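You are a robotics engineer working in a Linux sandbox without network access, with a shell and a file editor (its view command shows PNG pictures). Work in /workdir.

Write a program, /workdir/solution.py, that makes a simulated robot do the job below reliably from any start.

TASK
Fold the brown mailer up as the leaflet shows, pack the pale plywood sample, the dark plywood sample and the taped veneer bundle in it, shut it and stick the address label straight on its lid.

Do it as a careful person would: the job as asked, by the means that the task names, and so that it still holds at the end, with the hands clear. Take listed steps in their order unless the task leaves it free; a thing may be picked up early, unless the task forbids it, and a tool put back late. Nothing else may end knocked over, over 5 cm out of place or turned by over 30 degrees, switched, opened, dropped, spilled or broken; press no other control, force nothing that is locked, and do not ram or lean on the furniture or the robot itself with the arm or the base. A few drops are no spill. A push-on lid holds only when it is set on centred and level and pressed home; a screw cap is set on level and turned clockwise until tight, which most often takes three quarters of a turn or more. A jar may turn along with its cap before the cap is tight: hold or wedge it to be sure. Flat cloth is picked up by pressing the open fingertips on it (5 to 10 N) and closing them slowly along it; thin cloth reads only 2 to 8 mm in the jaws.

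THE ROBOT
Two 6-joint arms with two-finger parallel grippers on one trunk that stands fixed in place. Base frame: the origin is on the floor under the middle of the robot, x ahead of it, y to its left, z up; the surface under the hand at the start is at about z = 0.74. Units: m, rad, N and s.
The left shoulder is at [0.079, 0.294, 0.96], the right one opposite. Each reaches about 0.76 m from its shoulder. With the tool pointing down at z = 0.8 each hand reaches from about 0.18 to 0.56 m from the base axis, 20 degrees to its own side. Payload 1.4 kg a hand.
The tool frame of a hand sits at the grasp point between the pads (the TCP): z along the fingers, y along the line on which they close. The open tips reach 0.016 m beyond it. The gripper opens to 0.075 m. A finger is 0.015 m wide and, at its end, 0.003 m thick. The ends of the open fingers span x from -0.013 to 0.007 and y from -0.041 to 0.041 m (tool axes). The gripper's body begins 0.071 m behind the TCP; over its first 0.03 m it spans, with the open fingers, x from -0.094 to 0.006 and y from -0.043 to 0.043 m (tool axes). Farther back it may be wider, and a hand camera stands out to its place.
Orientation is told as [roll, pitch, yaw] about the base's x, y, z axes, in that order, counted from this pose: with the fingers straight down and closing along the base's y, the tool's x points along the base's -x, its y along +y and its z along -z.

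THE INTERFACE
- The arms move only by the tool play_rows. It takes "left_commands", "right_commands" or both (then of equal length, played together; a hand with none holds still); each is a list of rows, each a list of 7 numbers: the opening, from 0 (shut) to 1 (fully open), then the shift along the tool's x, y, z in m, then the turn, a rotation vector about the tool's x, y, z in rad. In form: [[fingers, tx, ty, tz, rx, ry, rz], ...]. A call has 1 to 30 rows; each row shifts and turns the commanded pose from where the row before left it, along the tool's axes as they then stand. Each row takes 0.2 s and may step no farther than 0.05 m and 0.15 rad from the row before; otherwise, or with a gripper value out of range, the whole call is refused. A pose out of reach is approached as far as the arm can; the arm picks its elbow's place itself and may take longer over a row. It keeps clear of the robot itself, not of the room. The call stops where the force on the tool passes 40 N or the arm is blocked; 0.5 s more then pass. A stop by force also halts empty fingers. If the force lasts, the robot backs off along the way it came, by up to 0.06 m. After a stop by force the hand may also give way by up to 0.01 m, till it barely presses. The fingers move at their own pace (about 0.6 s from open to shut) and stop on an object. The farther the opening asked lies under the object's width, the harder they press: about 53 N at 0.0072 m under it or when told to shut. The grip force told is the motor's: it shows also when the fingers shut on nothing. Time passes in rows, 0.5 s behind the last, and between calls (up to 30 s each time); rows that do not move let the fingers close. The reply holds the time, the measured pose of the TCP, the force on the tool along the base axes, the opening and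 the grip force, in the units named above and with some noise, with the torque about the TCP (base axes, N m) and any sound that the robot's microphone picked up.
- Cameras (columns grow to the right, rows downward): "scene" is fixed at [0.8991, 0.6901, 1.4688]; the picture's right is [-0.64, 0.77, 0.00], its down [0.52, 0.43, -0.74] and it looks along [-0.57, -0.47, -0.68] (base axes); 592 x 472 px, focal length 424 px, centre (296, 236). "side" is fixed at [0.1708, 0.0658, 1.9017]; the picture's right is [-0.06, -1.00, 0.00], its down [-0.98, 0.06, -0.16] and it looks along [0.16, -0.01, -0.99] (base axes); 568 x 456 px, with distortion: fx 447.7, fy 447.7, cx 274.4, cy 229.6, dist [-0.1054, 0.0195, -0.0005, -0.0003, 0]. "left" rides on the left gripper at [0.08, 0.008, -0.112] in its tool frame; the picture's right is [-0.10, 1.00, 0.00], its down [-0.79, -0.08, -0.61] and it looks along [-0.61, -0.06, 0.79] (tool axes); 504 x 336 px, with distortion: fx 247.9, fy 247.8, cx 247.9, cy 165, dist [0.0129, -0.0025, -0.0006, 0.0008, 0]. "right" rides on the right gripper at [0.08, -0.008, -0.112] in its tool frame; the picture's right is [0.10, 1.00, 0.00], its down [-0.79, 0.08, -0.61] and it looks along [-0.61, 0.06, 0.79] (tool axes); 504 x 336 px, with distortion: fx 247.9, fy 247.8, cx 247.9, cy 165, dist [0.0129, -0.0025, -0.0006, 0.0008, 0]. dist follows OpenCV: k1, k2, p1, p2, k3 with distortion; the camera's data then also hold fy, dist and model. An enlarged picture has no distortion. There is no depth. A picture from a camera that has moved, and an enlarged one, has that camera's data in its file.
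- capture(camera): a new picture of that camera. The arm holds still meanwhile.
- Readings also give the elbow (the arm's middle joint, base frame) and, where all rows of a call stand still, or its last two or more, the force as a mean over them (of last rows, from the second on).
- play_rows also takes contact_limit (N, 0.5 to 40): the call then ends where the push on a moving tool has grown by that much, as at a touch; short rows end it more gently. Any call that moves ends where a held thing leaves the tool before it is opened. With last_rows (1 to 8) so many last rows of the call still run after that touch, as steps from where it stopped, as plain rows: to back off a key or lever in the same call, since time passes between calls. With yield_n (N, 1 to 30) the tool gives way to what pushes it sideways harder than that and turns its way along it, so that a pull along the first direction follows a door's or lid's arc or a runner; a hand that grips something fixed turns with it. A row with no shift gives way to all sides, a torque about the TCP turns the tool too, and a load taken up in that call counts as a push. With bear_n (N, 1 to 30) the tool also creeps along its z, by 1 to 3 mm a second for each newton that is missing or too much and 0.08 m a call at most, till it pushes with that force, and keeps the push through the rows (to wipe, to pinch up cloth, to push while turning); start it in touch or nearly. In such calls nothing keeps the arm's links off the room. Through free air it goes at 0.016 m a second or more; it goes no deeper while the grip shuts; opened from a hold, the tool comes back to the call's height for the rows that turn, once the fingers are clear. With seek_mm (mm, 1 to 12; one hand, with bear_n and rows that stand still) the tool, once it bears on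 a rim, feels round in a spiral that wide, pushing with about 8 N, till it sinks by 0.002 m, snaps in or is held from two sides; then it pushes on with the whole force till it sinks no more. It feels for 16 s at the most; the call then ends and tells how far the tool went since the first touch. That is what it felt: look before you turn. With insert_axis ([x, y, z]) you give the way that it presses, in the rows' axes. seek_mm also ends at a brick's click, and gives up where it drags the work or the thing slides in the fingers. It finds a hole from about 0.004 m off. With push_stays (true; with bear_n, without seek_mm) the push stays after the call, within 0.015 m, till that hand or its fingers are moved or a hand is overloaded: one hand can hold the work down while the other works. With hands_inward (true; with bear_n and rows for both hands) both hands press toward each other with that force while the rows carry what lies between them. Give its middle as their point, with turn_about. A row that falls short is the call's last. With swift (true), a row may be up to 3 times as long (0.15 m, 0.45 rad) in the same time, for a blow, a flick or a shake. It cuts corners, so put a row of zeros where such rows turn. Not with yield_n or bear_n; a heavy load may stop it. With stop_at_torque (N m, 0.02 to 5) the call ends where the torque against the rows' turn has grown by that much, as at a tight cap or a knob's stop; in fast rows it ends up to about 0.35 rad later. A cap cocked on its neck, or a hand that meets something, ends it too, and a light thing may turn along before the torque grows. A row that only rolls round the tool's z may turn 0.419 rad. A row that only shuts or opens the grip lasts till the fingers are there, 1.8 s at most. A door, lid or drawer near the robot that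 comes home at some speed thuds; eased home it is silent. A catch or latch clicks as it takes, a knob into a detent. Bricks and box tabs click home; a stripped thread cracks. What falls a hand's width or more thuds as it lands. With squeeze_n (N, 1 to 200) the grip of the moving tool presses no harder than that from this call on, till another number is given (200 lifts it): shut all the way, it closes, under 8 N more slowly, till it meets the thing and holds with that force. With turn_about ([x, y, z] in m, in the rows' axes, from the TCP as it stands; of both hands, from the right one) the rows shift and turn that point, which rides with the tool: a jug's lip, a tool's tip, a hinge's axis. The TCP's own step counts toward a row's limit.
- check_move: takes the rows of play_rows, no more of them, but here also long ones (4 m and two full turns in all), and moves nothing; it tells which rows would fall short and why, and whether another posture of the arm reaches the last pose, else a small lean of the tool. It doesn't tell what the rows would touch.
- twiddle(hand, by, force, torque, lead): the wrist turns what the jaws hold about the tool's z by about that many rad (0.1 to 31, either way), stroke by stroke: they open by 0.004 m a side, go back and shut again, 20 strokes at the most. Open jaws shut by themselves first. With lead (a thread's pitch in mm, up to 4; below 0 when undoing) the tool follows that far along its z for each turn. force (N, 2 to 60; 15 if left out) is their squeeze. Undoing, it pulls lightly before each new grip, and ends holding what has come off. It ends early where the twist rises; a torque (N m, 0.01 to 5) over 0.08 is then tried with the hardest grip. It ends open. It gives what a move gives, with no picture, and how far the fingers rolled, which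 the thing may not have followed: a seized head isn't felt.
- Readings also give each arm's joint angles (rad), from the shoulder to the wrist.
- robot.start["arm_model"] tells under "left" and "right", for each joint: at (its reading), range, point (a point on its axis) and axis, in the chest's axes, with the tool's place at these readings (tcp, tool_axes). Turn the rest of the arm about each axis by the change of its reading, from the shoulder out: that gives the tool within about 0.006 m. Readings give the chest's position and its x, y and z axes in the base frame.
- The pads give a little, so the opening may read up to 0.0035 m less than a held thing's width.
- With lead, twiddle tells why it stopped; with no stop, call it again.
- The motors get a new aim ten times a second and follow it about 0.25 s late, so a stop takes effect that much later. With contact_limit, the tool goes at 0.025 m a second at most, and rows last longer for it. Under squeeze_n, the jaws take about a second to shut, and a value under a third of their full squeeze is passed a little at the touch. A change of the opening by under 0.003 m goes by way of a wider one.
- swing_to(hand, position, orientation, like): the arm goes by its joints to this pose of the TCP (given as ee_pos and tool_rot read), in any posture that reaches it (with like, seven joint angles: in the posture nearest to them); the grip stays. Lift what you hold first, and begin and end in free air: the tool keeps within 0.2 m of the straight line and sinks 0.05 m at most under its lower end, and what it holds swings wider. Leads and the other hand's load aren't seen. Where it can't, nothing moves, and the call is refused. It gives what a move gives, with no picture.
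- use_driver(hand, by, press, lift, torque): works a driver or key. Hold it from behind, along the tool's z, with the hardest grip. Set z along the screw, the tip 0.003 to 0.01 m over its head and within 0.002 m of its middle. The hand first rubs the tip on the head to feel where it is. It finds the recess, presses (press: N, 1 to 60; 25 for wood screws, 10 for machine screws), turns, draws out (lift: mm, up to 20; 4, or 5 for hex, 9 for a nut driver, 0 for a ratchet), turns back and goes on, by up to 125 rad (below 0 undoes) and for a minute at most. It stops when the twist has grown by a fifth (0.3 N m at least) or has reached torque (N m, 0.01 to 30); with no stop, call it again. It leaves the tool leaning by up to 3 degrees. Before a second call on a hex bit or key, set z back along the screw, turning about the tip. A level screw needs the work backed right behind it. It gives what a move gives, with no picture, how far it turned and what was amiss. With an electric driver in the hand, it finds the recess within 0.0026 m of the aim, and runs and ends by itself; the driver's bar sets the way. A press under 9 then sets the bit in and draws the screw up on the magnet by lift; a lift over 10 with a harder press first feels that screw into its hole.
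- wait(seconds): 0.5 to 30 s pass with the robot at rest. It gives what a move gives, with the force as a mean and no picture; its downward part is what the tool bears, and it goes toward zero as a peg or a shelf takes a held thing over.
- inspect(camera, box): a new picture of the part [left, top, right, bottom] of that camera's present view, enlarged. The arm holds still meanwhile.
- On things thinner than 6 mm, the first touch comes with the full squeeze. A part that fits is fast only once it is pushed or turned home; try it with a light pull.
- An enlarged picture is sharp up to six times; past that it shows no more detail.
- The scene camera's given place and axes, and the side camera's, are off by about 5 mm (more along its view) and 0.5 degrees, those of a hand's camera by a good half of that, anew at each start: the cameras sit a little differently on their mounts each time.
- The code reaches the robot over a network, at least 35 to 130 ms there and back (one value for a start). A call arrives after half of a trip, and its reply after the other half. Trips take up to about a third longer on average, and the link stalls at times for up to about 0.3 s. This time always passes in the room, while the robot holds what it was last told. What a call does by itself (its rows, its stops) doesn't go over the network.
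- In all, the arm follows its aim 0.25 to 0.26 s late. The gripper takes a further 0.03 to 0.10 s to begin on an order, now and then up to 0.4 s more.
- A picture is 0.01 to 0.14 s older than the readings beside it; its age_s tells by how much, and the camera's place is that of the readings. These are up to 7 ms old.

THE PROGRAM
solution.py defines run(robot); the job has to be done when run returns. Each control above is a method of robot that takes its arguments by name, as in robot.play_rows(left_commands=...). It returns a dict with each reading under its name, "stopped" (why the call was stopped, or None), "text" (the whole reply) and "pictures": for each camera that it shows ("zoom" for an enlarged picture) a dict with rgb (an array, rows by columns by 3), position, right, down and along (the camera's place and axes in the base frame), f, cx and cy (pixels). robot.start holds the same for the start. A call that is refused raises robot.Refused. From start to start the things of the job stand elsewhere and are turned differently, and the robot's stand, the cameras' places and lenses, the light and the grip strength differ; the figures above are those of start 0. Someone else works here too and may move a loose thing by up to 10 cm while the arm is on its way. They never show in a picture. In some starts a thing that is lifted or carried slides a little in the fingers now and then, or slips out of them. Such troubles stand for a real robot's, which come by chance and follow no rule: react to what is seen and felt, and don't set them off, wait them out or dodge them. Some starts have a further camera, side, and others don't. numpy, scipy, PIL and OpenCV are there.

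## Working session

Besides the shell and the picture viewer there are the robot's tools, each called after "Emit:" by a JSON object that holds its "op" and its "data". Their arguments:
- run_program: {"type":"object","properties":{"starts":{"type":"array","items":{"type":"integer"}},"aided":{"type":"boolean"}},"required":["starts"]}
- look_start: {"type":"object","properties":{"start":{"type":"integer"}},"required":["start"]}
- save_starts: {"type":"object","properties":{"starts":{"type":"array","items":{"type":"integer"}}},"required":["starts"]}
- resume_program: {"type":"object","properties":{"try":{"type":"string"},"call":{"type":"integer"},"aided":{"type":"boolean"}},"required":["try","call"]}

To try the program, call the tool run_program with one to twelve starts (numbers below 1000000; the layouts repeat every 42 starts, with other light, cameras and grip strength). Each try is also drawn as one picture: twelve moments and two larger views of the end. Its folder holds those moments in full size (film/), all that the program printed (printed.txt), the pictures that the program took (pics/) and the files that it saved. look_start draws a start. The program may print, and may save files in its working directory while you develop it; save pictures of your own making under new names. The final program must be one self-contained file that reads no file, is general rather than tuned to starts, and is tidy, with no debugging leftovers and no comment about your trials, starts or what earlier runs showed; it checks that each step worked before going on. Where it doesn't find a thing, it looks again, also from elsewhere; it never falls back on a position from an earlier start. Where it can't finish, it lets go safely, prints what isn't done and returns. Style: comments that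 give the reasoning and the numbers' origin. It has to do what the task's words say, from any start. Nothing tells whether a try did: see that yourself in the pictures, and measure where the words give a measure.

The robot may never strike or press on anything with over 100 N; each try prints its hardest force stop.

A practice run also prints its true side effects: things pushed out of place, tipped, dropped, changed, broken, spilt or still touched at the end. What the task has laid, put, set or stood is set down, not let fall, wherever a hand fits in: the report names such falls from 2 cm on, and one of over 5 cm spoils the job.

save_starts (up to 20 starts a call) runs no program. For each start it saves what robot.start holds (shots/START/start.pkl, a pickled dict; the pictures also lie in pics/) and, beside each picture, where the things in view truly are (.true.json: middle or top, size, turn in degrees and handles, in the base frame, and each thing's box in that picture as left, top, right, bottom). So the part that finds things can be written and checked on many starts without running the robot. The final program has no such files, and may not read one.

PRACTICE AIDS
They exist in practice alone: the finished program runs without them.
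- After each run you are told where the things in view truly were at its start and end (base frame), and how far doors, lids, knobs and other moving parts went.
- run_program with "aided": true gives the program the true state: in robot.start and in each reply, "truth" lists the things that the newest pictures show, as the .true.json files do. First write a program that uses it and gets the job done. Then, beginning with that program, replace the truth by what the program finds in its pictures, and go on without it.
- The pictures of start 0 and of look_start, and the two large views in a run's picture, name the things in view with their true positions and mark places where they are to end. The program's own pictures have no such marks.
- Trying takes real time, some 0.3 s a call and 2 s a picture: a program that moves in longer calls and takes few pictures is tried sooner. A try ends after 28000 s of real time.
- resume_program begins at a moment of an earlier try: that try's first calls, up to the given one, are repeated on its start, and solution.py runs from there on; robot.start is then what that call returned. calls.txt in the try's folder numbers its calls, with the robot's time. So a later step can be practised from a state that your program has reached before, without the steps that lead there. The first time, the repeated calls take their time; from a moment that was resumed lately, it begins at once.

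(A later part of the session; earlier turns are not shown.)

```bash
cd /workdir; cat src/vis.py; cat tools/o.py tools/mock.py tools/mk.py tools/ser.py tools/vz.py
```

```text
# ---- pictures ----
CARD=3.
SLOTS=[[(sx*95.4,sy*20),(sx*99.8,sy*20),(sx*99.8,sy*45.5),(sx*95.4,sy*45.5)] for sx in(1,-1) for sy in(1,-1)]
def inside(poly,P):
    a=A(poly,float); b=np.roll(a,-1,0); d=b-a; y=P[:,1:2]
    return (((a[:,1]>y)!=(b[:,1]>y))&(P[:,0:1]<a[:,0]+(y-a[:,1])*d[:,0]/np.where(d[:,1]==0,1e-9,d[:,1]))).sum(1)%2==1
def on_card(P): return np.any([inside(p[3],P) for p in PANELS.values()],0)&~np.any([inside(s,P) for s in SLOTS],0)
def outline(step=5):
    """points along each panel's border: panel number, place, outward normal, and whether a crease runs there"""
    rows=[]
    for i,(n,(_,_,_,poly)) in enumerate(PANELS.items()):
        for ring in [poly]+(SLOTS if n=='base' else []):
            for a,b in zip(A(ring,float),np.roll(A(ring,float),-1,0)):
                L=norm(b-a)
                if L<3: continue
                k=max(1,int(L/step)); P=a+(b-a)*((np.arange(k)+.5)/k)[:,None]; o=A([b[1]-a[1],a[0]-b[0]])/L
                if inside(ring,P[:1]+.3*o)[0]==(ring is poly): o=-o
                rows.append(np.c_[np.full(k,i),P,np.tile(o,(k,1)),on_card(P+1.2*o)])
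    r=np.vstack(rows); return r[:,0].astype(int),np.c_[r[:,1:3],0*r[:,0]],np.c_[r[:,3:5],0*r[:,0]],r[:,5]>0
EDGE_PANEL,EDGE_AT,EDGE_OUT,EDGE_CREASE=outline()
GREEN=A([98,123,100.])
class View:
    def __init__(s,pic):
        rgb=pic['rgb'].astype(np.float32); s.p=A(pic['position'])*1000; s.R=frame(pic['along'],pic['right'])
        s.f=A([pic['f'],pic.get('fy',pic['f'])]); s.c=A([pic['cx'],pic['cy']]); s.k=pic.get('dist',np.zeros(5))
        c=rgb[::4,::4].reshape(-1,3); c=c[(c[:,1]>1.1*c[:,0])&(c[:,1]>1.05*c[:,2])&(c[:,1]>45)]
        s.rgb=rgb*(GREEN/np.median(c,0) if len(c)>150 else np.ones(3)).astype(np.float32); s.soft=cv2.GaussianBlur(s.rgb,(0,0),.7)
        s.spread=np.r_[[rad(.5)]*3,5,5,5]
    def pixel(s,P,pose=None):
        R,p=pose or (s.R,s.p); d=(P-p)@R; z=np.maximum(d[...,2],5); x,y=np.clip(d[...,0]/z,-1.6,1.6),np.clip(d[...,1]/z,-1.6,1.6); r=x*x+y*y; k=s.k; g=1+k[0]*r+k[1]*r*r
        return np.stack([x*g+2*k[2]*x*y+k[3]*(r+2*x*x),y*g+k[2]*(r+2*y*y)+2*k[3]*x*y],-1)*s.f+s.c
    def sample(s,U,im=None): return cv2.remap(s.soft if im is None else im,U[...,0].astype(np.float32),U[...,1].astype(np.float32),cv2.INTER_LINEAR,borderMode=cv2.BORDER_REPLICATE)
    def within(s,U,m=3): h,w=s.rgb.shape[:2]; return (U[...,0]>m)&(U[...,0]<w-1-m)&(U[...,1]>m)&(U[...,1]<h-1-m)
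    def moved(s,x): return expm(x[:3])@s.R,s.p+x[3:]
    def across(s,U,n,L):
        """colours on lines across edge points U, in half pixels: offsets, the fall of red there, and the colours 3 px before and behind"""
        o=np.arange(-L-3,L+3.1,.5); W=U[:,None]+o[:,None]*n[:,None]; C=s.sample(W)
        return o[6:-6],C[:,4:-8]-C[:,8:-4],C[:,:-12],C[:,12:],s.within(W[:,6:-6])
def warmth(c): return (c[...,0]-c[...,1])/(c.sum(-1)+30)
def yellowness(c): return (c[...,0]-c[...,2])/(c.sum(-1)+30)
def is_card(c): return (warmth(c)>.01)&(yellowness(c)>.065)&(c[...,0]>70)
def is_table(c): return (warmth(c)<-.04)&(c[...,1]>1.08*c[...,2])
def normals(v,P,T,out,pose):
    U=v.pixel(P,pose); t=v.pixel(P+T,pose)-U; n=t[:,::-1]*[1,-1]/np.maximum(norm(t,axis=1),1e-6)[:,None]
    return U,n*np.sign(((v.pixel(P+out,pose)-U)*n).sum(1))[:,None]
def peaks(o,g,ok,L,least):
    """where on each line the step g is strongest, nearer ones preferred, and which lines have a step at all"""
    sc=np.where(ok,g,0)*np.exp(-.5*(o/L)**2); j=np.clip(sc.argmax(1),1,len(o)-2); i=np.arange(len(j)); a,b,c=g[i,j-1],g[i,j],g[i,j+1]
    return o[j]+.5*np.clip(.5*(a-c)/np.minimum(a-2*b+c,-1e-6),-1,1),sc[i,j]>least
def settle(res,x,prior,scale,rounds=4):
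    """robust least squares; prior is the information on x about 0. Gives x, the residuals and the information that they add"""
    step=1e-3/np.sqrt(np.diag(prior)); r=res(x); J=np.stack([(res(x+e*h)-r)/h for e,h in zip(np.eye(len(x)),step)],1); dx=0*x
    for _ in range(rounds):
        w=.25/(1+((r+J@dx)/scale)**2)**1.5/scale**2; H=J.T@(J*w[:,None]); dx=-np.linalg.solve(H+prior,J.T@(w*r)+prior@x)
    return x+dx,r+J@dx,H
def placed(pose): return rot(Z,pose[2]),A([pose[0],pose[1],TABLE])
def flat_edges(v,P,O,pose,L):
    U,n=normals(v,P,np.cross(Z,O),O,pose); o,fall,a,b,ok=v.across(U,n,L)
    d,good=peaks(o,fall[...,0]/(a[...,0]+20),ok&is_card(a)&(is_table(b)|(is_card(b)&(L<5))),L,.06)
    return good,(U+d[:,None]*n)[good],n[good]
def sight(v,pose,prior,L=32):
    """where the camera must be to see the flat blank as it does: the change of its pose, the information on that, and the edge points that fit"""
    M,c=placed(pose); P=(EDGE_AT[~EDGE_CREASE]+CARD*Z)@M.T+c; O=EDGE_OUT[~EDGE_CREASE]@M.T; x=np.zeros(6)
    for l in[l for l in(32,32,24,16,10,6,4,3,3) if l<=L]:
        good,E,n=flat_edges(v,P,O,v.moved(x),l)
        x,r,H=settle(lambda x:((v.pixel(P[good],v.moved(x))-E)*n).sum(1),x,prior,max(.5,l/4))
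    return x,H,int((abs(r)<.7).sum())
def find_flat(views):
    """pose of the flat blank: its shape is slid and turned over the pictures laid on the table, then fitted to the edges"""
    px=5; g=np.stack(np.meshgrid(np.arange(-100,1000,px),np.arange(-650,650,px),[TABLE],indexing='ij'),-1)[:,:,0]; votes=0
    for v in views: U=v.pixel(g); c=v.sample(U); votes=votes+(is_card(c)*1.-is_table(c))*(v.within(U)&((g-v.p)@v.R[:,2]>50))
    t=np.stack(np.meshgrid(*[np.arange(-350,351,px)]*2,indexing='ij'),-1); shape=on_card(t.reshape(-1,2)*1.).reshape(t.shape[:2]).astype(np.float32)
    shape=2*shape-cv2.dilate(shape,np.ones((13,13))); mid=len(t)//2; best=[]
    for yaw in range(0,360,3):
        m=cv2.matchTemplate(np.clip(votes,-1,1).astype(np.float32),cv2.warpAffine(shape,cv2.getRotationMatrix2D((mid,mid),yaw,1),shape.shape),cv2.TM_CCORR)
        i,j=np.unravel_index(m.argmax(),m.shape); best.append((m.max()/np.abs(shape).sum(),*g[i+mid,j+mid,:2],(yaw+270)%360-270))
    score,*pose=max(best); pose=A(pose,float); x=np.zeros(3+6*len(views)); prior=np.diag(1/np.concatenate([[20,20,5]]+[v.spread for v in views])**2)
    def points(x): M,c=placed(pose+x[:3]); return (EDGE_AT[~EDGE_CREASE]+CARD*Z)@M.T+c,EDGE_OUT[~EDGE_CREASE]@M.T
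    for L in(24,16,10,6,4,3):
        found=[flat_edges(v,*points(x),v.moved(d),L) for v,d in zip(views,x[3:].reshape(-1,6))]
        def res(x): P=points(x)[0]; return np.concatenate([((v.pixel(P[k],v.moved(d))-E)*n).sum(1) for v,d,(k,E,n) in zip(views,x[3:].reshape(-1,6),found)])
        x,r,_=settle(res,x,prior,max(.5,L/4))
    return pose+x[:3],score,int((abs(r)<.7).sum())
def finger_outline():
    """points, directions and outward sides of the open fingers' outline as the hand's camera sees it (tool frame)"""
    rows=[]
    for s in(1,-1):
        face=[(x,37.5*s,z) for x,z in((5.5,14.1),(-2.7,14.5),(-6.7,11.5),(-15.2,2),(-26,-14.2),(-36,-29.6))]
        back=[(7.5,(37.5+t)*s,z) for t,z in((1.6,14.6),(3.7,5.6),(5.3,-4.4),(7.2,-14.4),(13.6,-29.4),(19.9,-44.4))]
        for line,out in((face,(0,-s,0)),(back,(0,s,0)),([(6.9,39.4*s,13.8),(6.9,38.2*s,13.8)],(1,0,1))):
            rows+=[np.r_[a+(b-a)*u,unit(b-a),out] for a,b in zip(A(line),A(line)[1:]) for u in(.125,.375,.625,.875)]
    return np.split(A(rows),3,1)
FINGER_AT,FINGER_DIR,FINGER_OUT=finger_outline()
def seat(v,h):
    """how the camera sits on its mount, from the open fingers' outline, and the information on that"""
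    Rm,pm=mount(h); pose=lambda x:(expm(x[:3])@Rm,pm+x[3:]); x=np.zeros(6)
    for L in(16,10,6,3,3):
        U,n=normals(v,FINGER_AT,FINGER_DIR,FINGER_OUT,pose(x)); o,fall,a,b,_=v.across(U,n,L)
        d,good=peaks(o,-fall.mean(-1),(is_card(b)|is_table(b))&(b.max(-1)>1.4*a.max(-1)),L,7); E=(U+d[:,None]*n)[good]
        x,r,H=settle(lambda x:((v.pixel(FINGER_AT[good],pose(x))-E)*n[good]).sum(1),x,np.diag(1/SPREAD[28:]**2),max(.7,L/4))
    return x,H,int((abs(r)<.7).sum())
def read_joints(v,h): Rm,pm=mount(h); R=v.R@Rm.T; return ik(h,v.p-R@pm,R)[0]
def camera_slopes(h,q,play,cal):
    """the camera's true pose, and how it turns and shifts with each hidden error"""
    R,p=true_camera(h,q,play,cal); step=[true_camera(h,q,play,cal+e*1e-3) for e in np.diag(SPREAD)]
    return R,p,np.stack([np.r_[logm(a@R.T),b-p]/1e-3 for a,b in step],1)
def learn(arm,v,pose):
    """one picture of the flat blank improves the arm's hidden errors (a Kalman step, in units of their spread); False if it doesn't fit"""
    q=read_joints(v,arm.h); v.R,v.p,J=camera_slopes(arm.h,q,arm.play,arm.cal); noise=np.diag(np.r_[[.001]*3,[.3]*3]**2); C=J@arm.doubt@J.T+noise
    x,H,n=sight(v,pose,np.linalg.inv(C)); odd=x@np.linalg.solve(C,x); log('  learn',n,round(odd),deg(x[:3]),x[3:])
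    if n<60 or odd>40: return False
    R,p=v.moved(x); W=np.linalg.inv(np.eye(6)+H@noise)@H; x=np.linalg.solve(H+1e-9*np.linalg.inv(C),(H+np.linalg.inv(C))@x); info=np.linalg.inv(arm.doubt)+J.T@W@J; g=J.T@W@x
    m,Hm,k=seat(v,arm.h)
    if k>50: D=np.diag(SPREAD)[28:]; info=info+D.T@Hm@D/4; g=g+D.T@Hm@(m-arm.cal[28:])/4
    arm.doubt=np.linalg.inv(info); arm.cal=arm.cal+SPREAD*(arm.doubt@g); v.R,v.p=R,p
    return True
AWAY=A([-.2,.2,1.3,1.5,1.57,0])
LOOKS=A([[-.1,.35,1.84,1.1,1.04,-.32],[.07,-.38,2.24,.76,1.08,-.61],[.34,-.22,2.79,-.41,1.3,-1.46],[1.01,.29,2.25,-.19,2,-1.45],[.68,.45,1.86,.32,1.86,-1.55],
         [.74,.98,.82,1.1,1.25,-1.14],[1.03,.49,1.62,1.25,2.02,-.27],[.96,.95,.82,1.37,1.92,1.13],[.28,.27,2.29,-.13,1.18,1.81]])
def survey(b):
    key=str(START%42)
    b.box(); b.joints({h:AWAY for h in NAME},75)
    if key in CALS:
        for h in NAME: b.arm[h].cal=A(CALS[key][h])
        return
    pose=[*b.c[:2],b.yaw]
    for h in NAME:
        for q in LOOKS: b.joints({h:q}); learn(b.arm[h],View(b.r.capture(camera=NAME[h])['pictures'][NAME[h]]),pose)
        b.joints({h:AWAY})
    pickle.dump({h:b.arm[h].cal for h in NAME},open('cal.pkl','wb'))
# offline planner bench
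import os,sys,time
os.chdir('/tmp'); CMD=None
for _n in('lib','geo','vis','plan','ops'): exec(open(f'/workdir/src/{_n}.py').read())
os.chdir('/workdir')
class Off(Rig):
    def __init__(s,pose,**ang):
        s.ang=dict({k:0 for k in PANELS},**ang); s.set(*pose); s.blocks={}; s.things={}; s.arm={h:type('a',(),{'cal':USUAL*0}) for h in NAME}
def taz(R):
    z=R[:,2]; t=deg(np.arccos(-z[2])); az=deg(np.arctan2(z[1],z[0])); r=logm(aim(t,az).T@R)[2]; return f'({t:.0f},{az:.0f},{deg(r):.0f})'
def tell(b,plan,full=1):
    if not plan or len(plan)==1: print('none'); return
    cost,h,g,stages,way=plan[:5]; print(round(cost,1),NAME[h],'hold',g and (g.p,taz(g.R),g.g))
    if full:
        C=rate(b,-h,g.p[None],g.R[None],g.g,b.ang,{'base':20})[1][0] if g else None
        for s,e in zip(stages,way):
            q,B,c=rate(b,h,e.p[None],e.R[None],e.g,s.ang,s.touch,e.pt)
            print('  ',e.p.round(),taz(e.R),deg(q[0]).round(),round(c[0],1),room(b,B[0],s.ang,s.touch,1),g and round(float(apart(B,C)[0])),g and room(b,C,s.ang,{'base':20},1),f'off{s.off(e.R[None])[0]:.0f}' if hasattr(s,'off') else '')
def log(*a): VERB and print(*a)
VERB=0
def solo(b,pushes):
    best=(np.inf,'.')
    for p in pushes:
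        for h in NAME:
            o=choices(b,h,p.stages)
            if o: best=min(best,(chain(o)[0],NAME[h][0]))
    return best
def amap(f,ang,xs=(480,400,320),ys=(100,0,-100),yaws=(-180,-150,-120,-105,-90)):
    print('    '+' '.join(f'{a:<13}' for a in yaws))
    for x in xs:
        o=''
        for a in yaws:
            for y in ys:
                b=Off((x,y,a),**ang); c,h=solo(b,f(b)); o+=f'{h}{min(c,99):<3.0f}' if c<np.inf else '.   '
            o+='| '
        print(x,o)
def counts(b,h,stages):
    o=[]
    for s in stages: p,l=s.place(POSES); o.append(int((rate(b,h,p,POSES,s.opening,s.ang,s.touch)[2]+l<np.inf).sum()))
    return o
def why(b,h,stages,k):
    for s in stages:
        e=s.goals[k]; R=b.M@e.R; q,m=ik(h,b.c+b.M@e.p-R@e.pt,R); B=balls(h,q,e.g); print('  ',e.p.round(),taz(e.R),e.g,deg(q).round(),round(deg(m)),room(b,B,s.ang,s.touch,1))
def hold_near(s): return lambda P:norm((P-[-10*s,0,0])[:,:2]*[1,2],axis=1)/40+np.where(s*P[:,0]>15,np.inf,0)
# smoke test of solution.py on an ideal robot: mock.py START
import os,sys,pickle,json,glob
s0=int(sys.argv[1]); os.makedirs(f'/tmp/m_start{s0}',exist_ok=True); os.chdir(f'/tmp/m_start{s0}'); exec(open('/workdir/solution.py').read())
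class Mock:
    Refused=Exception
    def __init__(s):
        s.start=pickle.load(open(f'/workdir/shots/{s0%42}/start.pkl','rb')); s.t=0; s.n=0
        s.start['truth']=[t for f in glob.glob(f'/workdir/shots/{s0%42}/pics/*.true.json') for t in json.load(open(f))['things']]
        if CMD:
            for h in NAME: s.start[NAME[h]+'_joint angles']=np.insert(CMD[h]['qc'],2,0)
            s.start['truth']=[]; ANG.update(CMD['ang'])
        s.pose={h:fk(h,np.delete(A(s.start[NAME[h]+'_joint angles']),2))[:2] for h in NAME}; s.l=dict(s.start,text='',stopped=None,truth=[])
    def play_rows(s,**k):
        for h in NAME:
            p,R=s.pose[h]
            for r in k.get(NAME[h]+'_commands',[]): p=p+R@A(r[1:4])*1000; R=R@expm(r[4:]); s.l[NAME[h]+'_opening']=r[0]*.075
            s.pose[h]=p,R; s.l[NAME[h]+'_joint angles']=np.insert(ik(h,p,R)[0],2,0)
        s.t+=.5+.2*max(len(k.get(n+'_commands',[])) for n in NAME.values()); s.l['t']=round(s.t,1); return dict(s.l)
    def capture(s,camera): return dict(s.l,pictures=s.start['pictures'])
    def inspect(s,**k): return dict(s.l)
    def wait(s,seconds): return dict(s.l)
    def swing_to(s,**k): return dict(s.l)
Rig.need=lambda s,h:A([0,0,1e-6]); Rig.at=lambda s,h,pt=TIP:s.goal(h,pt).p
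ANG={k:0 for k in PANELS}; ANG.update({a.split('=')[0]:float(a.split('=')[1]) for a in sys.argv[2:]}); _tr=Rig.truth
def _t(s): _tr(s); s.ang=dict(ANG)
Rig.truth=_t; _b=Rig.box
def _box(s):
    if not hasattr(s,'blocks'): _b(s)
Rig.box=_box; _d=drag
def drag(b,x,y,yaw,**k): _d(b,x,y,yaw,**k); b.set(x,y,yaw)
_p=pinch
def pinch(b,n,*a,**k): _p(b,n,*a,**k); ANG[n]+=18; b.truth()
_e=raise_by_ear
def raise_by_ear(b,n): ANG[n]=0; _e(b,n); ANG[n]=28; b.truth()
_s=sweep
def sweep(b,h,p,*a,**k): r=_s(b,h,p,*a,**k); ANG[p.H.name]=min(88,sprung(p.ths[-1])+12); b.truth(); return r
_c=carry
def carry(b,*p): _c(b,*p); b.set(*p)
_tf=transfer
def transfer(b,n,places,*a):
    _tf(b,n,places,*a); p=places[0][0]; b.things[n]=p; b.blocks[n]=Block([*p[:2],749],p[2],[50,24,9])
learn=lambda *a:True
m=Mock(); t0=time.time(); run(m); print('time',m.t,'cpu',round(time.time()-t0)); print(''.join(l for l in open('log.txt') if l.startswith(('FAIL','plan','ear','pinch','drag ','carry','transfer','label'))))
if os.path.exists('cal.pkl'): os.remove('cal.pkl')
# mk.py EXP [RUN CALL]: builds solution.py from lib.py + geo.py + ops.py + EXP; with RUN CALL embeds the commanded state at that call
import sys,pickle,glob,base64
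exec(open("/workdir/tools/keep.py").read())
pre='CMD=None\nCALS=%r\n'%({k:{h:c.tolist() for h,c in v.items()} for k,v in pickle.load(open('/workdir/tools/cals.pkl','rb')).items()},)
if len(sys.argv)>2:
    d=sorted(glob.glob(f'/workdir/runs/{sys.argv[2]}*'))[0]; n=int(sys.argv[3])
    t=float([l for l in open(d+'/calls.txt') if l.split()[0]==str(n)][0].split()[1])
    f=open(d+'/rec.pkl','rb'); best=None
    try:
        while 1:
            r=pickle.load(f)
            if r[2]['t']<=t+0.06: best=r
    except EOFError: pass
    print('resume after',best[0],best[2]['t']); pre+='import pickle,base64\nCMD=pickle.loads(base64.b64decode(%r))\n'%base64.b64encode(pickle.dumps(best[1]))
open('/workdir/solution.py','w').write(pre+''.join(open(f'/workdir/src/{n}.py').read() for n in('lib','geo','vis','plan','ops',sys.argv[1])))
import pickle,sys
f=open(f'/workdir/runs/{sys.argv[1]}/rec.pkl','rb'); keys=sys.argv[2].split(','); t0,t1=float(sys.argv[3]),float(sys.argv[4]); eps=float(sys.argv[5]) if len(sys.argv)>5 else .4; old=None; out=[]
while 1:
    try: tag,st,l=pickle.load(f)
    except Exception: break
    v=[st['ang'].get(k,0) for k in keys]
    if t0<=l['t']<=t1 and(old is None or max(abs(a-b) for a,b in zip(v,old))>eps): out.append(f"{l['t']:.0f}{tag[:5]}:"+','.join(f'{a:.1f}' for a in v)); old=v
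print(' '.join(out))
import cv2,numpy as np,json,glob,sys
def load(f):
    c=json.load(open(f.replace('.png','.json'))); c={k:(np.array(v) if isinstance(v,list) else v) for k,v in c.items()}
    c['bgr']=cv2.imread(f); c['rgb']=c['bgr'][...,::-1]; return c
def proj(c,P):
    d=np.array(P,float)-c['position']; z=d@c['along']; x=d@c['right']/z; y=d@c['down']/z
    if 'dist' in c:
        k=c['dist']; r2=x*x+y*y; f=1+k[0]*r2+k[1]*r2*r2
        x,y=x*f+2*k[2]*x*y+k[3]*(r2+2*x*x),y*f+k[2]*(r2+2*y*y)+2*k[3]*x*y
    return np.stack([c['cx']+c['f']*x,c['cy']+c.get('fy',c['f'])*y],-1)
def sheet(fs,out,cols=3,w=568,h=454,label=True):
    ims=[]
    for f in fs:
        i=cv2.imread(f) if isinstance(f,str) else f
        s=min(w/i.shape[1],h/i.shape[0]); i=cv2.resize(i,None,fx=s,fy=s,interpolation=cv2.INTER_CUBIC if s>1 else cv2.INTER_AREA)
        o=np.zeros((h,w,3),np.uint8); o[:i.shape[0],:i.shape[1]]=i[:h,:w]
        if label and isinstance(f,str): cv2.putText(o,f.split('/')[-1][:-4],(4,16),0,0.55,(0,255,255),2)
        ims.append(o)
    while len(ims)%cols: ims.append(np.zeros((h,w,3),np.uint8))
    cv2.imwrite(out,np.vstack([np.hstack(ims[i:i+cols]) for i in range(0,len(ims),cols)]))
if __name__=='__main__':
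    # vz.py run pattern [from to] [cols] [w]
    d=sorted(glob.glob(f'/workdir/runs/{sys.argv[1]}*'))[0]
    fs=sorted(glob.glob(f'{d}/pics/*{sys.argv[2]}*.png'))
    fs=[f for f in fs if not f.split('/')[-1].startswith('000')]
    a=sys.argv[3] if len(sys.argv)>3 else ':'
    fs=eval(f'fs[{a}]') if ':' in a else [fs[int(i)] for i in a.split(',')]
    cols=int(sys.argv[4]) if len(sys.argv)>4 else 3; w=int(sys.argv[5]) if len(sys.argv)>5 else 500
    print(len(fs)); fs and sheet(fs,'/workdir/view/s.png',cols,w,int(w*0.8))
```

View /workdir/view/leaf.png

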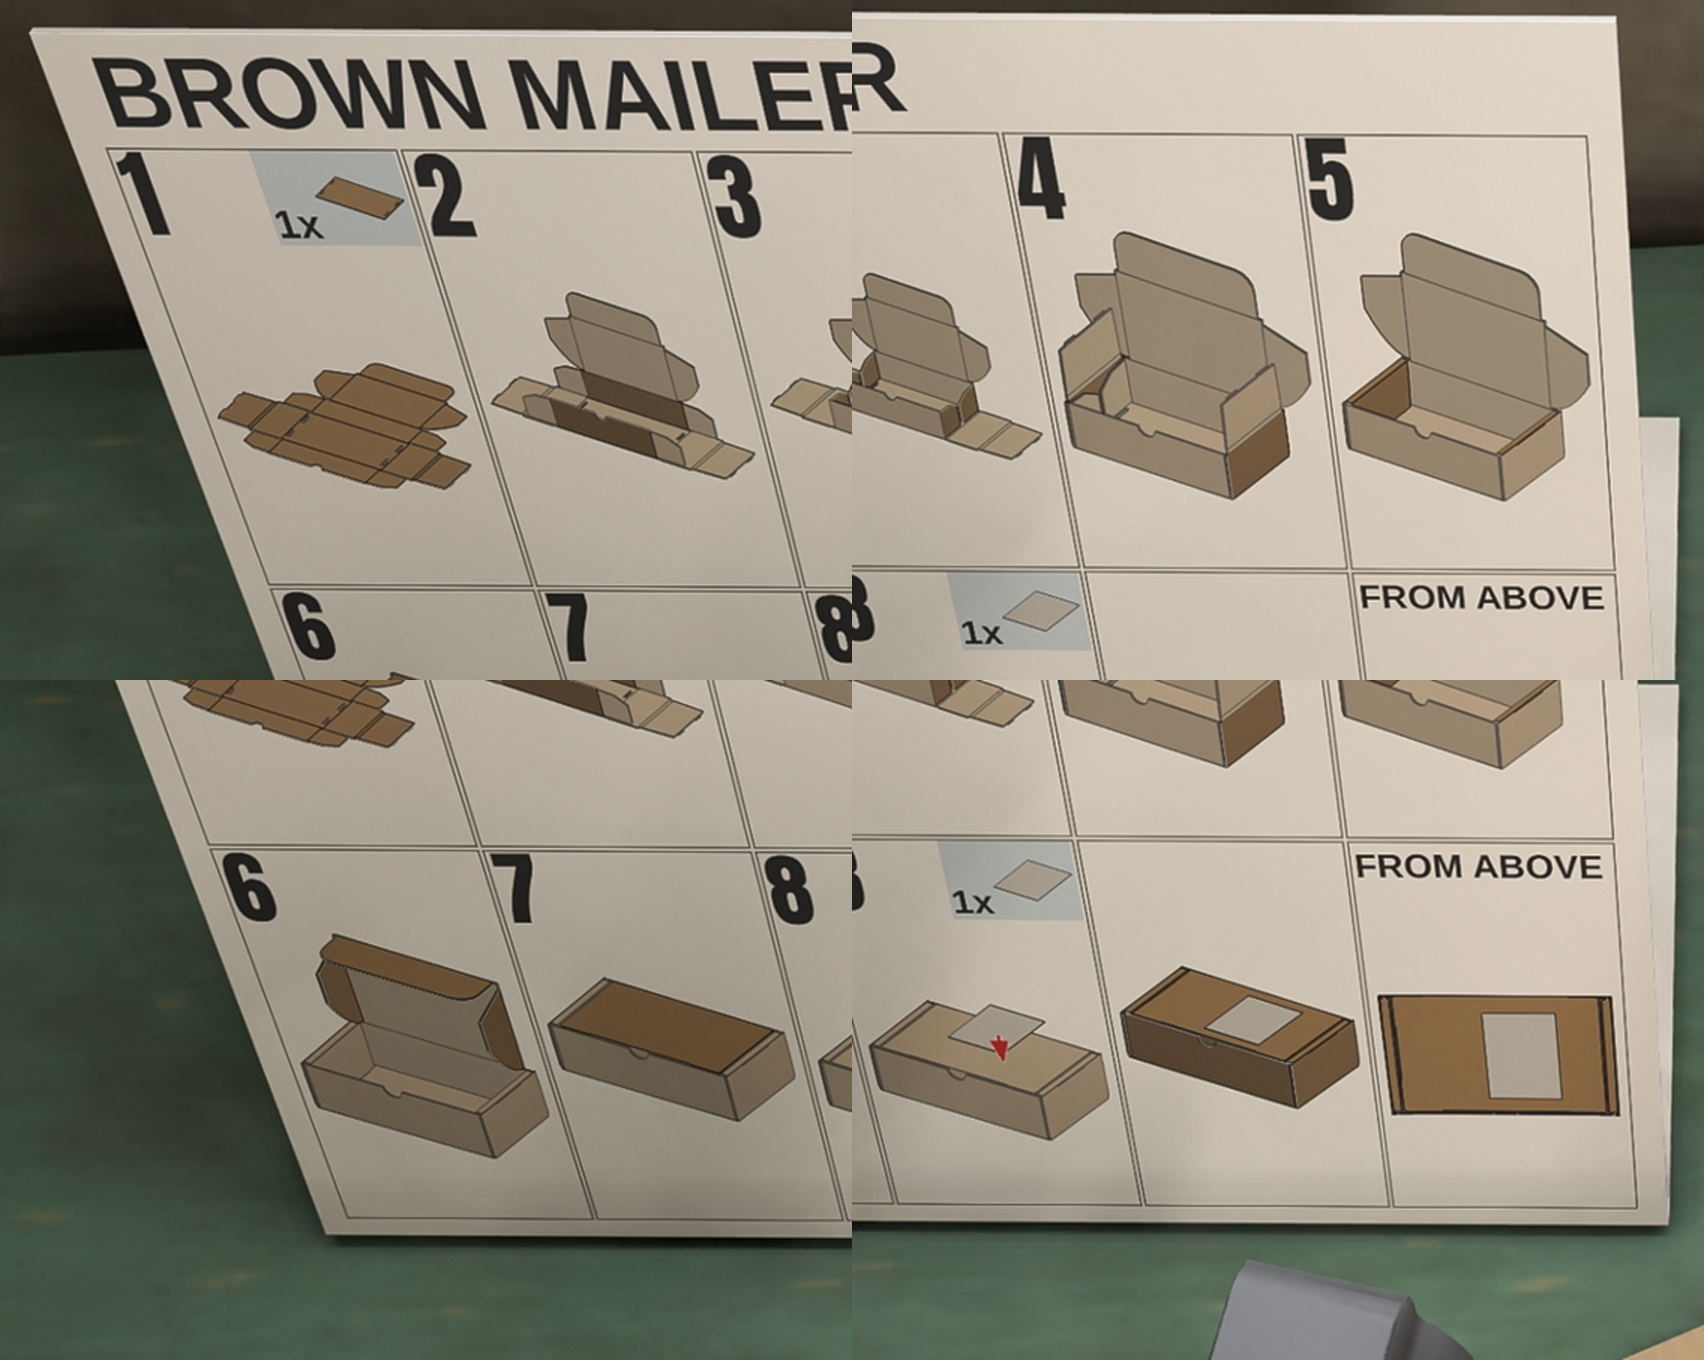

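```bash
cd /workdir; cat src/x7.py; ls runs | tail -12; grep -E "ANG|plan|FAIL" runs/049_start*/log.txt | cut -c1-200 | tail -40
```

```text
def lift(b,n,spots,want,**k):
    for i in range(7):
        b.box()
        if b.ang[n]>want: return
        try: pinch(b,n,spots(b),low=(-2.4,-3.3,-1.6)[i%3],**k)
        except Short as e:
            log('retry',e)
            if str(e)!='stopped': raise
            for h in NAME:
                if b.at(h)[2]<30: g=b.goal(h); b.go({h:g.by(0,0,60,g=75)},squeeze_n=200)
def look(b):
    for c in('scene','side'):
        if c in b.cams or c=='scene': b.zoom(c,(0,0,60),520)
    b.box(); log('ANG',{k:round(v) for k,v in b.ang.items() if abs(v)>2})
def clear_away(b):
    for n,places in(('pale',[((300,520,0),0)]),('dark',[((420,560,30),0)]),('taped',[((280,-540,0),0)])):
        x,y,_=b.things[n]
        if abs(y)<430: transfer(b,n,places); park(b); b.zoom('scene',(0,0,0),1500); b.box()
def sides(b):
    for n,y in(('r',50),('l',-50)):
        carry(b,425,y,-90) if b.ang['fw']>40 else 0; park(b); look(b)
        roll(b,n); park(b); look(b)
def edges(b):
    for n in'rl': lift(b,n+'iw',lambda b:side_spots(b,n),13,most=48); park(b)
def label(b):
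    h=RIGHT; pre,take,up,over,put=take_label(b,b.world(0,0,0),3); P=take.p
    def see(p=None):
        for c in('scene','side'):
            if c in b.cams: b.zoom(c,b.at(h),260)
        b.last=b.r.capture(camera='right'); b.truth(); t=b.th['address label']; log('LAB',b.M.T@(A(t['centre'])*1000-b.c)-b.at(h),t['yaw'],t['tilt'],t['size'])
    travel(b,h,pre,36); b.go({h:take},v=10,tag='at'); see(); b.grip(h,0,hold=4,squeeze_n=20); b.show('held'); see()
    b.go({h:take.by(*(up.p-P)*.3,g=0)},v=5,tag='peel'); see(); b.go({h:up},v=8,tag='up'); see(); travel(b,h,over); see(); b.go({h:put},v=6,tag='put'); see()
    b.grip(h,12,hold=3); see(); b.go({h:put.by(0,-30,8,g=12)},v=5,tag='off'); see(); b.go({h:put.by(0,-40,60,g=40)},tag='off'); see()
def run(robot):
    b=Rig(robot)
    try:
        survey(b)
        if VAR==1: label(b); park(b); look(b); clear_away(b); drag(b,420,20,b.yaw,gain=1.4); park(b); edges(b); sides(b); return
        clear_away(b); drag(b,400,30,b.yaw,gain=1.4); park(b)
        lift(b,'bw',back_spots,26); park(b); b.box()
        push(b,back_pushes(b),near_hinge); park(b)
        lift(b,'fw',front_spots,11); park(b); b.box()
        push(b,front_pushes(b),near_hinge); park(b); look(b)
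        carry(b,430,0,-90); park(b); look(b); edges(b)
        for n in('rbe','rfe','lbe','lfe'): b.box(); push(b,ear_pushes(b,n,155 if VAR==2 else 165),near_hinge,25,3); park(b)
        look(b); sides(b)
    except Short as e: log('FAIL',e); look(b)
048_start37
048_start75
048_start79
049_start117
049_start159
049_start201
049_start33
049_start75
050_start117
050_start243
050_start33
050_start75
runs/049_start117/log.txt:ANG {'rbe': -15, 'lbe': -20, 'bw': 87, 'l': -15}
runs/049_start117/log.txt:FAIL no ear
runs/049_start117/log.txt:ANG {'rbe': -15, 'lbe': -20, 'bw': 87, 'l': -15}
runs/049_start159/log.txt:plan bw 16.0 right 80 hold [ 66.  -44.    4.5] [ 0.4  0.6 -0.7] 0
runs/049_start159/log.txt:ANG {'row': 4, 'rbe': -6, 'lbe': -7, 'bw': 82}
runs/049_start159/log.txt:plan fw 16.0 left -45 hold [22.  22.   4.5] [-0.6  0.  -0.8] 0
runs/049_start159/log.txt:ANG {'row': 4, 'rbe': -6, 'lbe': -7, 'fw': 41, 'bw': 70}
runs/049_start159/log.txt:FAIL no carry
runs/049_start159/log.txt:ANG {'row': 4, 'rbe': -6, 'lbe': -7, 'fw': 41, 'bw': 70}
runs/049_start201/log.txt:plan bw 16.5 right 80 hold [ 66.  -44.    4.5] [ 0.4  0.6 -0.7] 0
runs/049_start201/log.txt:ANG {'rbe': -5, 'lbe': -5, 'bw': 83}
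runs/049_start201/log.txt:FAIL no ear
runs/049_start201/log.txt:ANG {'rbe': -5, 'lbe': -5, 'bw': 83}
runs/049_start33/log.txt:plan fw 4.2 left 45 hold [66.  22.   4.5] [-0.2 -0.4 -0.9] 56
runs/049_start33/log.txt:plan fw 3.4 left 45 hold [66.  22.   4.5] [-0.2 -0.4 -0.9] 56
runs/049_start33/log.txt:plan fw 4.0 left 45 hold [66.  22.   4.5] [-0.2 -0.4 -0.9] 56
runs/049_start33/log.txt:plan fw 4.0 left 45 hold [66.  22.   4.5] [-0.2 -0.4 -0.9] 56
runs/049_start33/log.txt:plan fw 5.2 left 45 hold [66.  44.   4.5] [-0.3 -0.3 -0.9] 56
runs/049_start33/log.txt:plan fw 5.0 left 45 hold [66.  44.   4.5] [-0.3 -0.3 -0.9] 56
runs/049_start33/log.txt:plan fw 4.8 left -45 hold [ 0.  22.   4.5] [-0.3 -0.3 -0.9] 56
runs/049_start33/log.txt:plan fw 3.5 left 45 hold [66.  22.   4.5] [-0.2 -0.4 -0.9] 56
runs/049_start75/log.txt:plan bw 16.6 right 80 hold [ 66.  -44.    4.5] [ 0.4  0.6 -0.7] 0
runs/049_start75/log.txt:ANG {'bw': 80}
runs/049_start75/log.txt:plan fw 15.7 left -45 hold [22.  22.   4.5] [-0.6  0.  -0.8] 0
runs/049_start75/log.txt:ANG {'lfe': -42, 'fw': 96, 'rfe': -42, 'bw': 73}
runs/049_start75/log.txt:ANG {'lfe': -42, 'fw': 96, 'rfe': -42, 'bw': 73}
runs/049_start75/log.txt:plan rbe 9.2 right 151 hold [-66.   22.    4.5] [ 0.5  0.1 -0.9] 56
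runs/049_start75/log.txt:ANG {'lfe': -42, 'fw': 96, 'liw': 15, 'rfe': -42, 'bw': 64, 'riw': 16, 'rbe': 79}
runs/049_start75/log.txt:plan rfe 7.1 right 150 hold [-66.  -22.    4.5] [ 0.  0. -1.] 56
runs/049_start75/log.txt:ANG {'lfe': -42, 'fw': 87, 'liw': 15, 'rfe': 85, 'bw': 64, 'riw': 16, 'rbe': 79}
runs/049_start75/log.txt:plan lbe 9.5 left -150 hold [44.  22.   4.5] [-0.5  0.1 -0.9] 56
runs/049_start75/log.txt:ANG {'lfe': -38, 'fw': 81, 'liw': 16, 'rfe': 85, 'lbe': 51, 'bw': 71, 'riw': 17, 'rbe': 82, 'llw': 22}
runs/049_start75/log.txt:plan lfe 8.6 left -151 hold [44.   0.   4.5] [-0.5 -0.1 -0.9] 56
runs/049_start75/log.txt:ANG {'lfe': 80, 'fw': 78, 'liw': 16, 'rfe': 85, 'lbe': 51, 'bw': 71, 'riw': 17, 'rbe': 82, 'llw': 22}
runs/049_start75/log.txt:ANG {'lfe': 80, 'fw': 78, 'liw': 16, 'rfe': 85, 'lbe': 51, 'bw': 71, 'riw': 17, 'rbe': 82, 'llw': 22}
runs/049_start75/log.txt:plan roll r 10.7 right [88.  0. 85.] [ 0.   0.5 -0.9] [ 0.  -0.9 -0.5] hold [-44.    0.    4.5] [ 0.5  0.  -0.9] 56
runs/049_start75/log.txt:ANG {'lfe': 80, 'fw': 78, 'liw': 16, 'rfe': 85, 'lbe': 51, 'row': 62, 'bw': 73, 'riw': 48, 'rbe': 81, 'llw': 22}
runs/049_start75/log.txt:ANG {'lfe': 80, 'fw': 79, 'liw': 16, 'rfe': 85, 'lbe': 51, 'row': 48, 'bw': 72, 'riw': 48, 'rbe': 81, 'llw': 22}
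runs/049_start75/log.txt:plan roll l 12.1 left [-88. -12.  85.] [ 0.   0.5 -0.9] [ 0.  -0.9 -0.5] hold [ 44.  -44.    4.5] [-0.2  0.  -1. ] 0
runs/049_start75/log.txt:ANG {'lfe': 83, 'fw': 78, 'low': 56, 'liw': 51, 'rfe': 85, 'lbe': 81, 'row': 48, 'bw': 65, 'riw': 48, 'rbe': 81, 'llw': 22}
```

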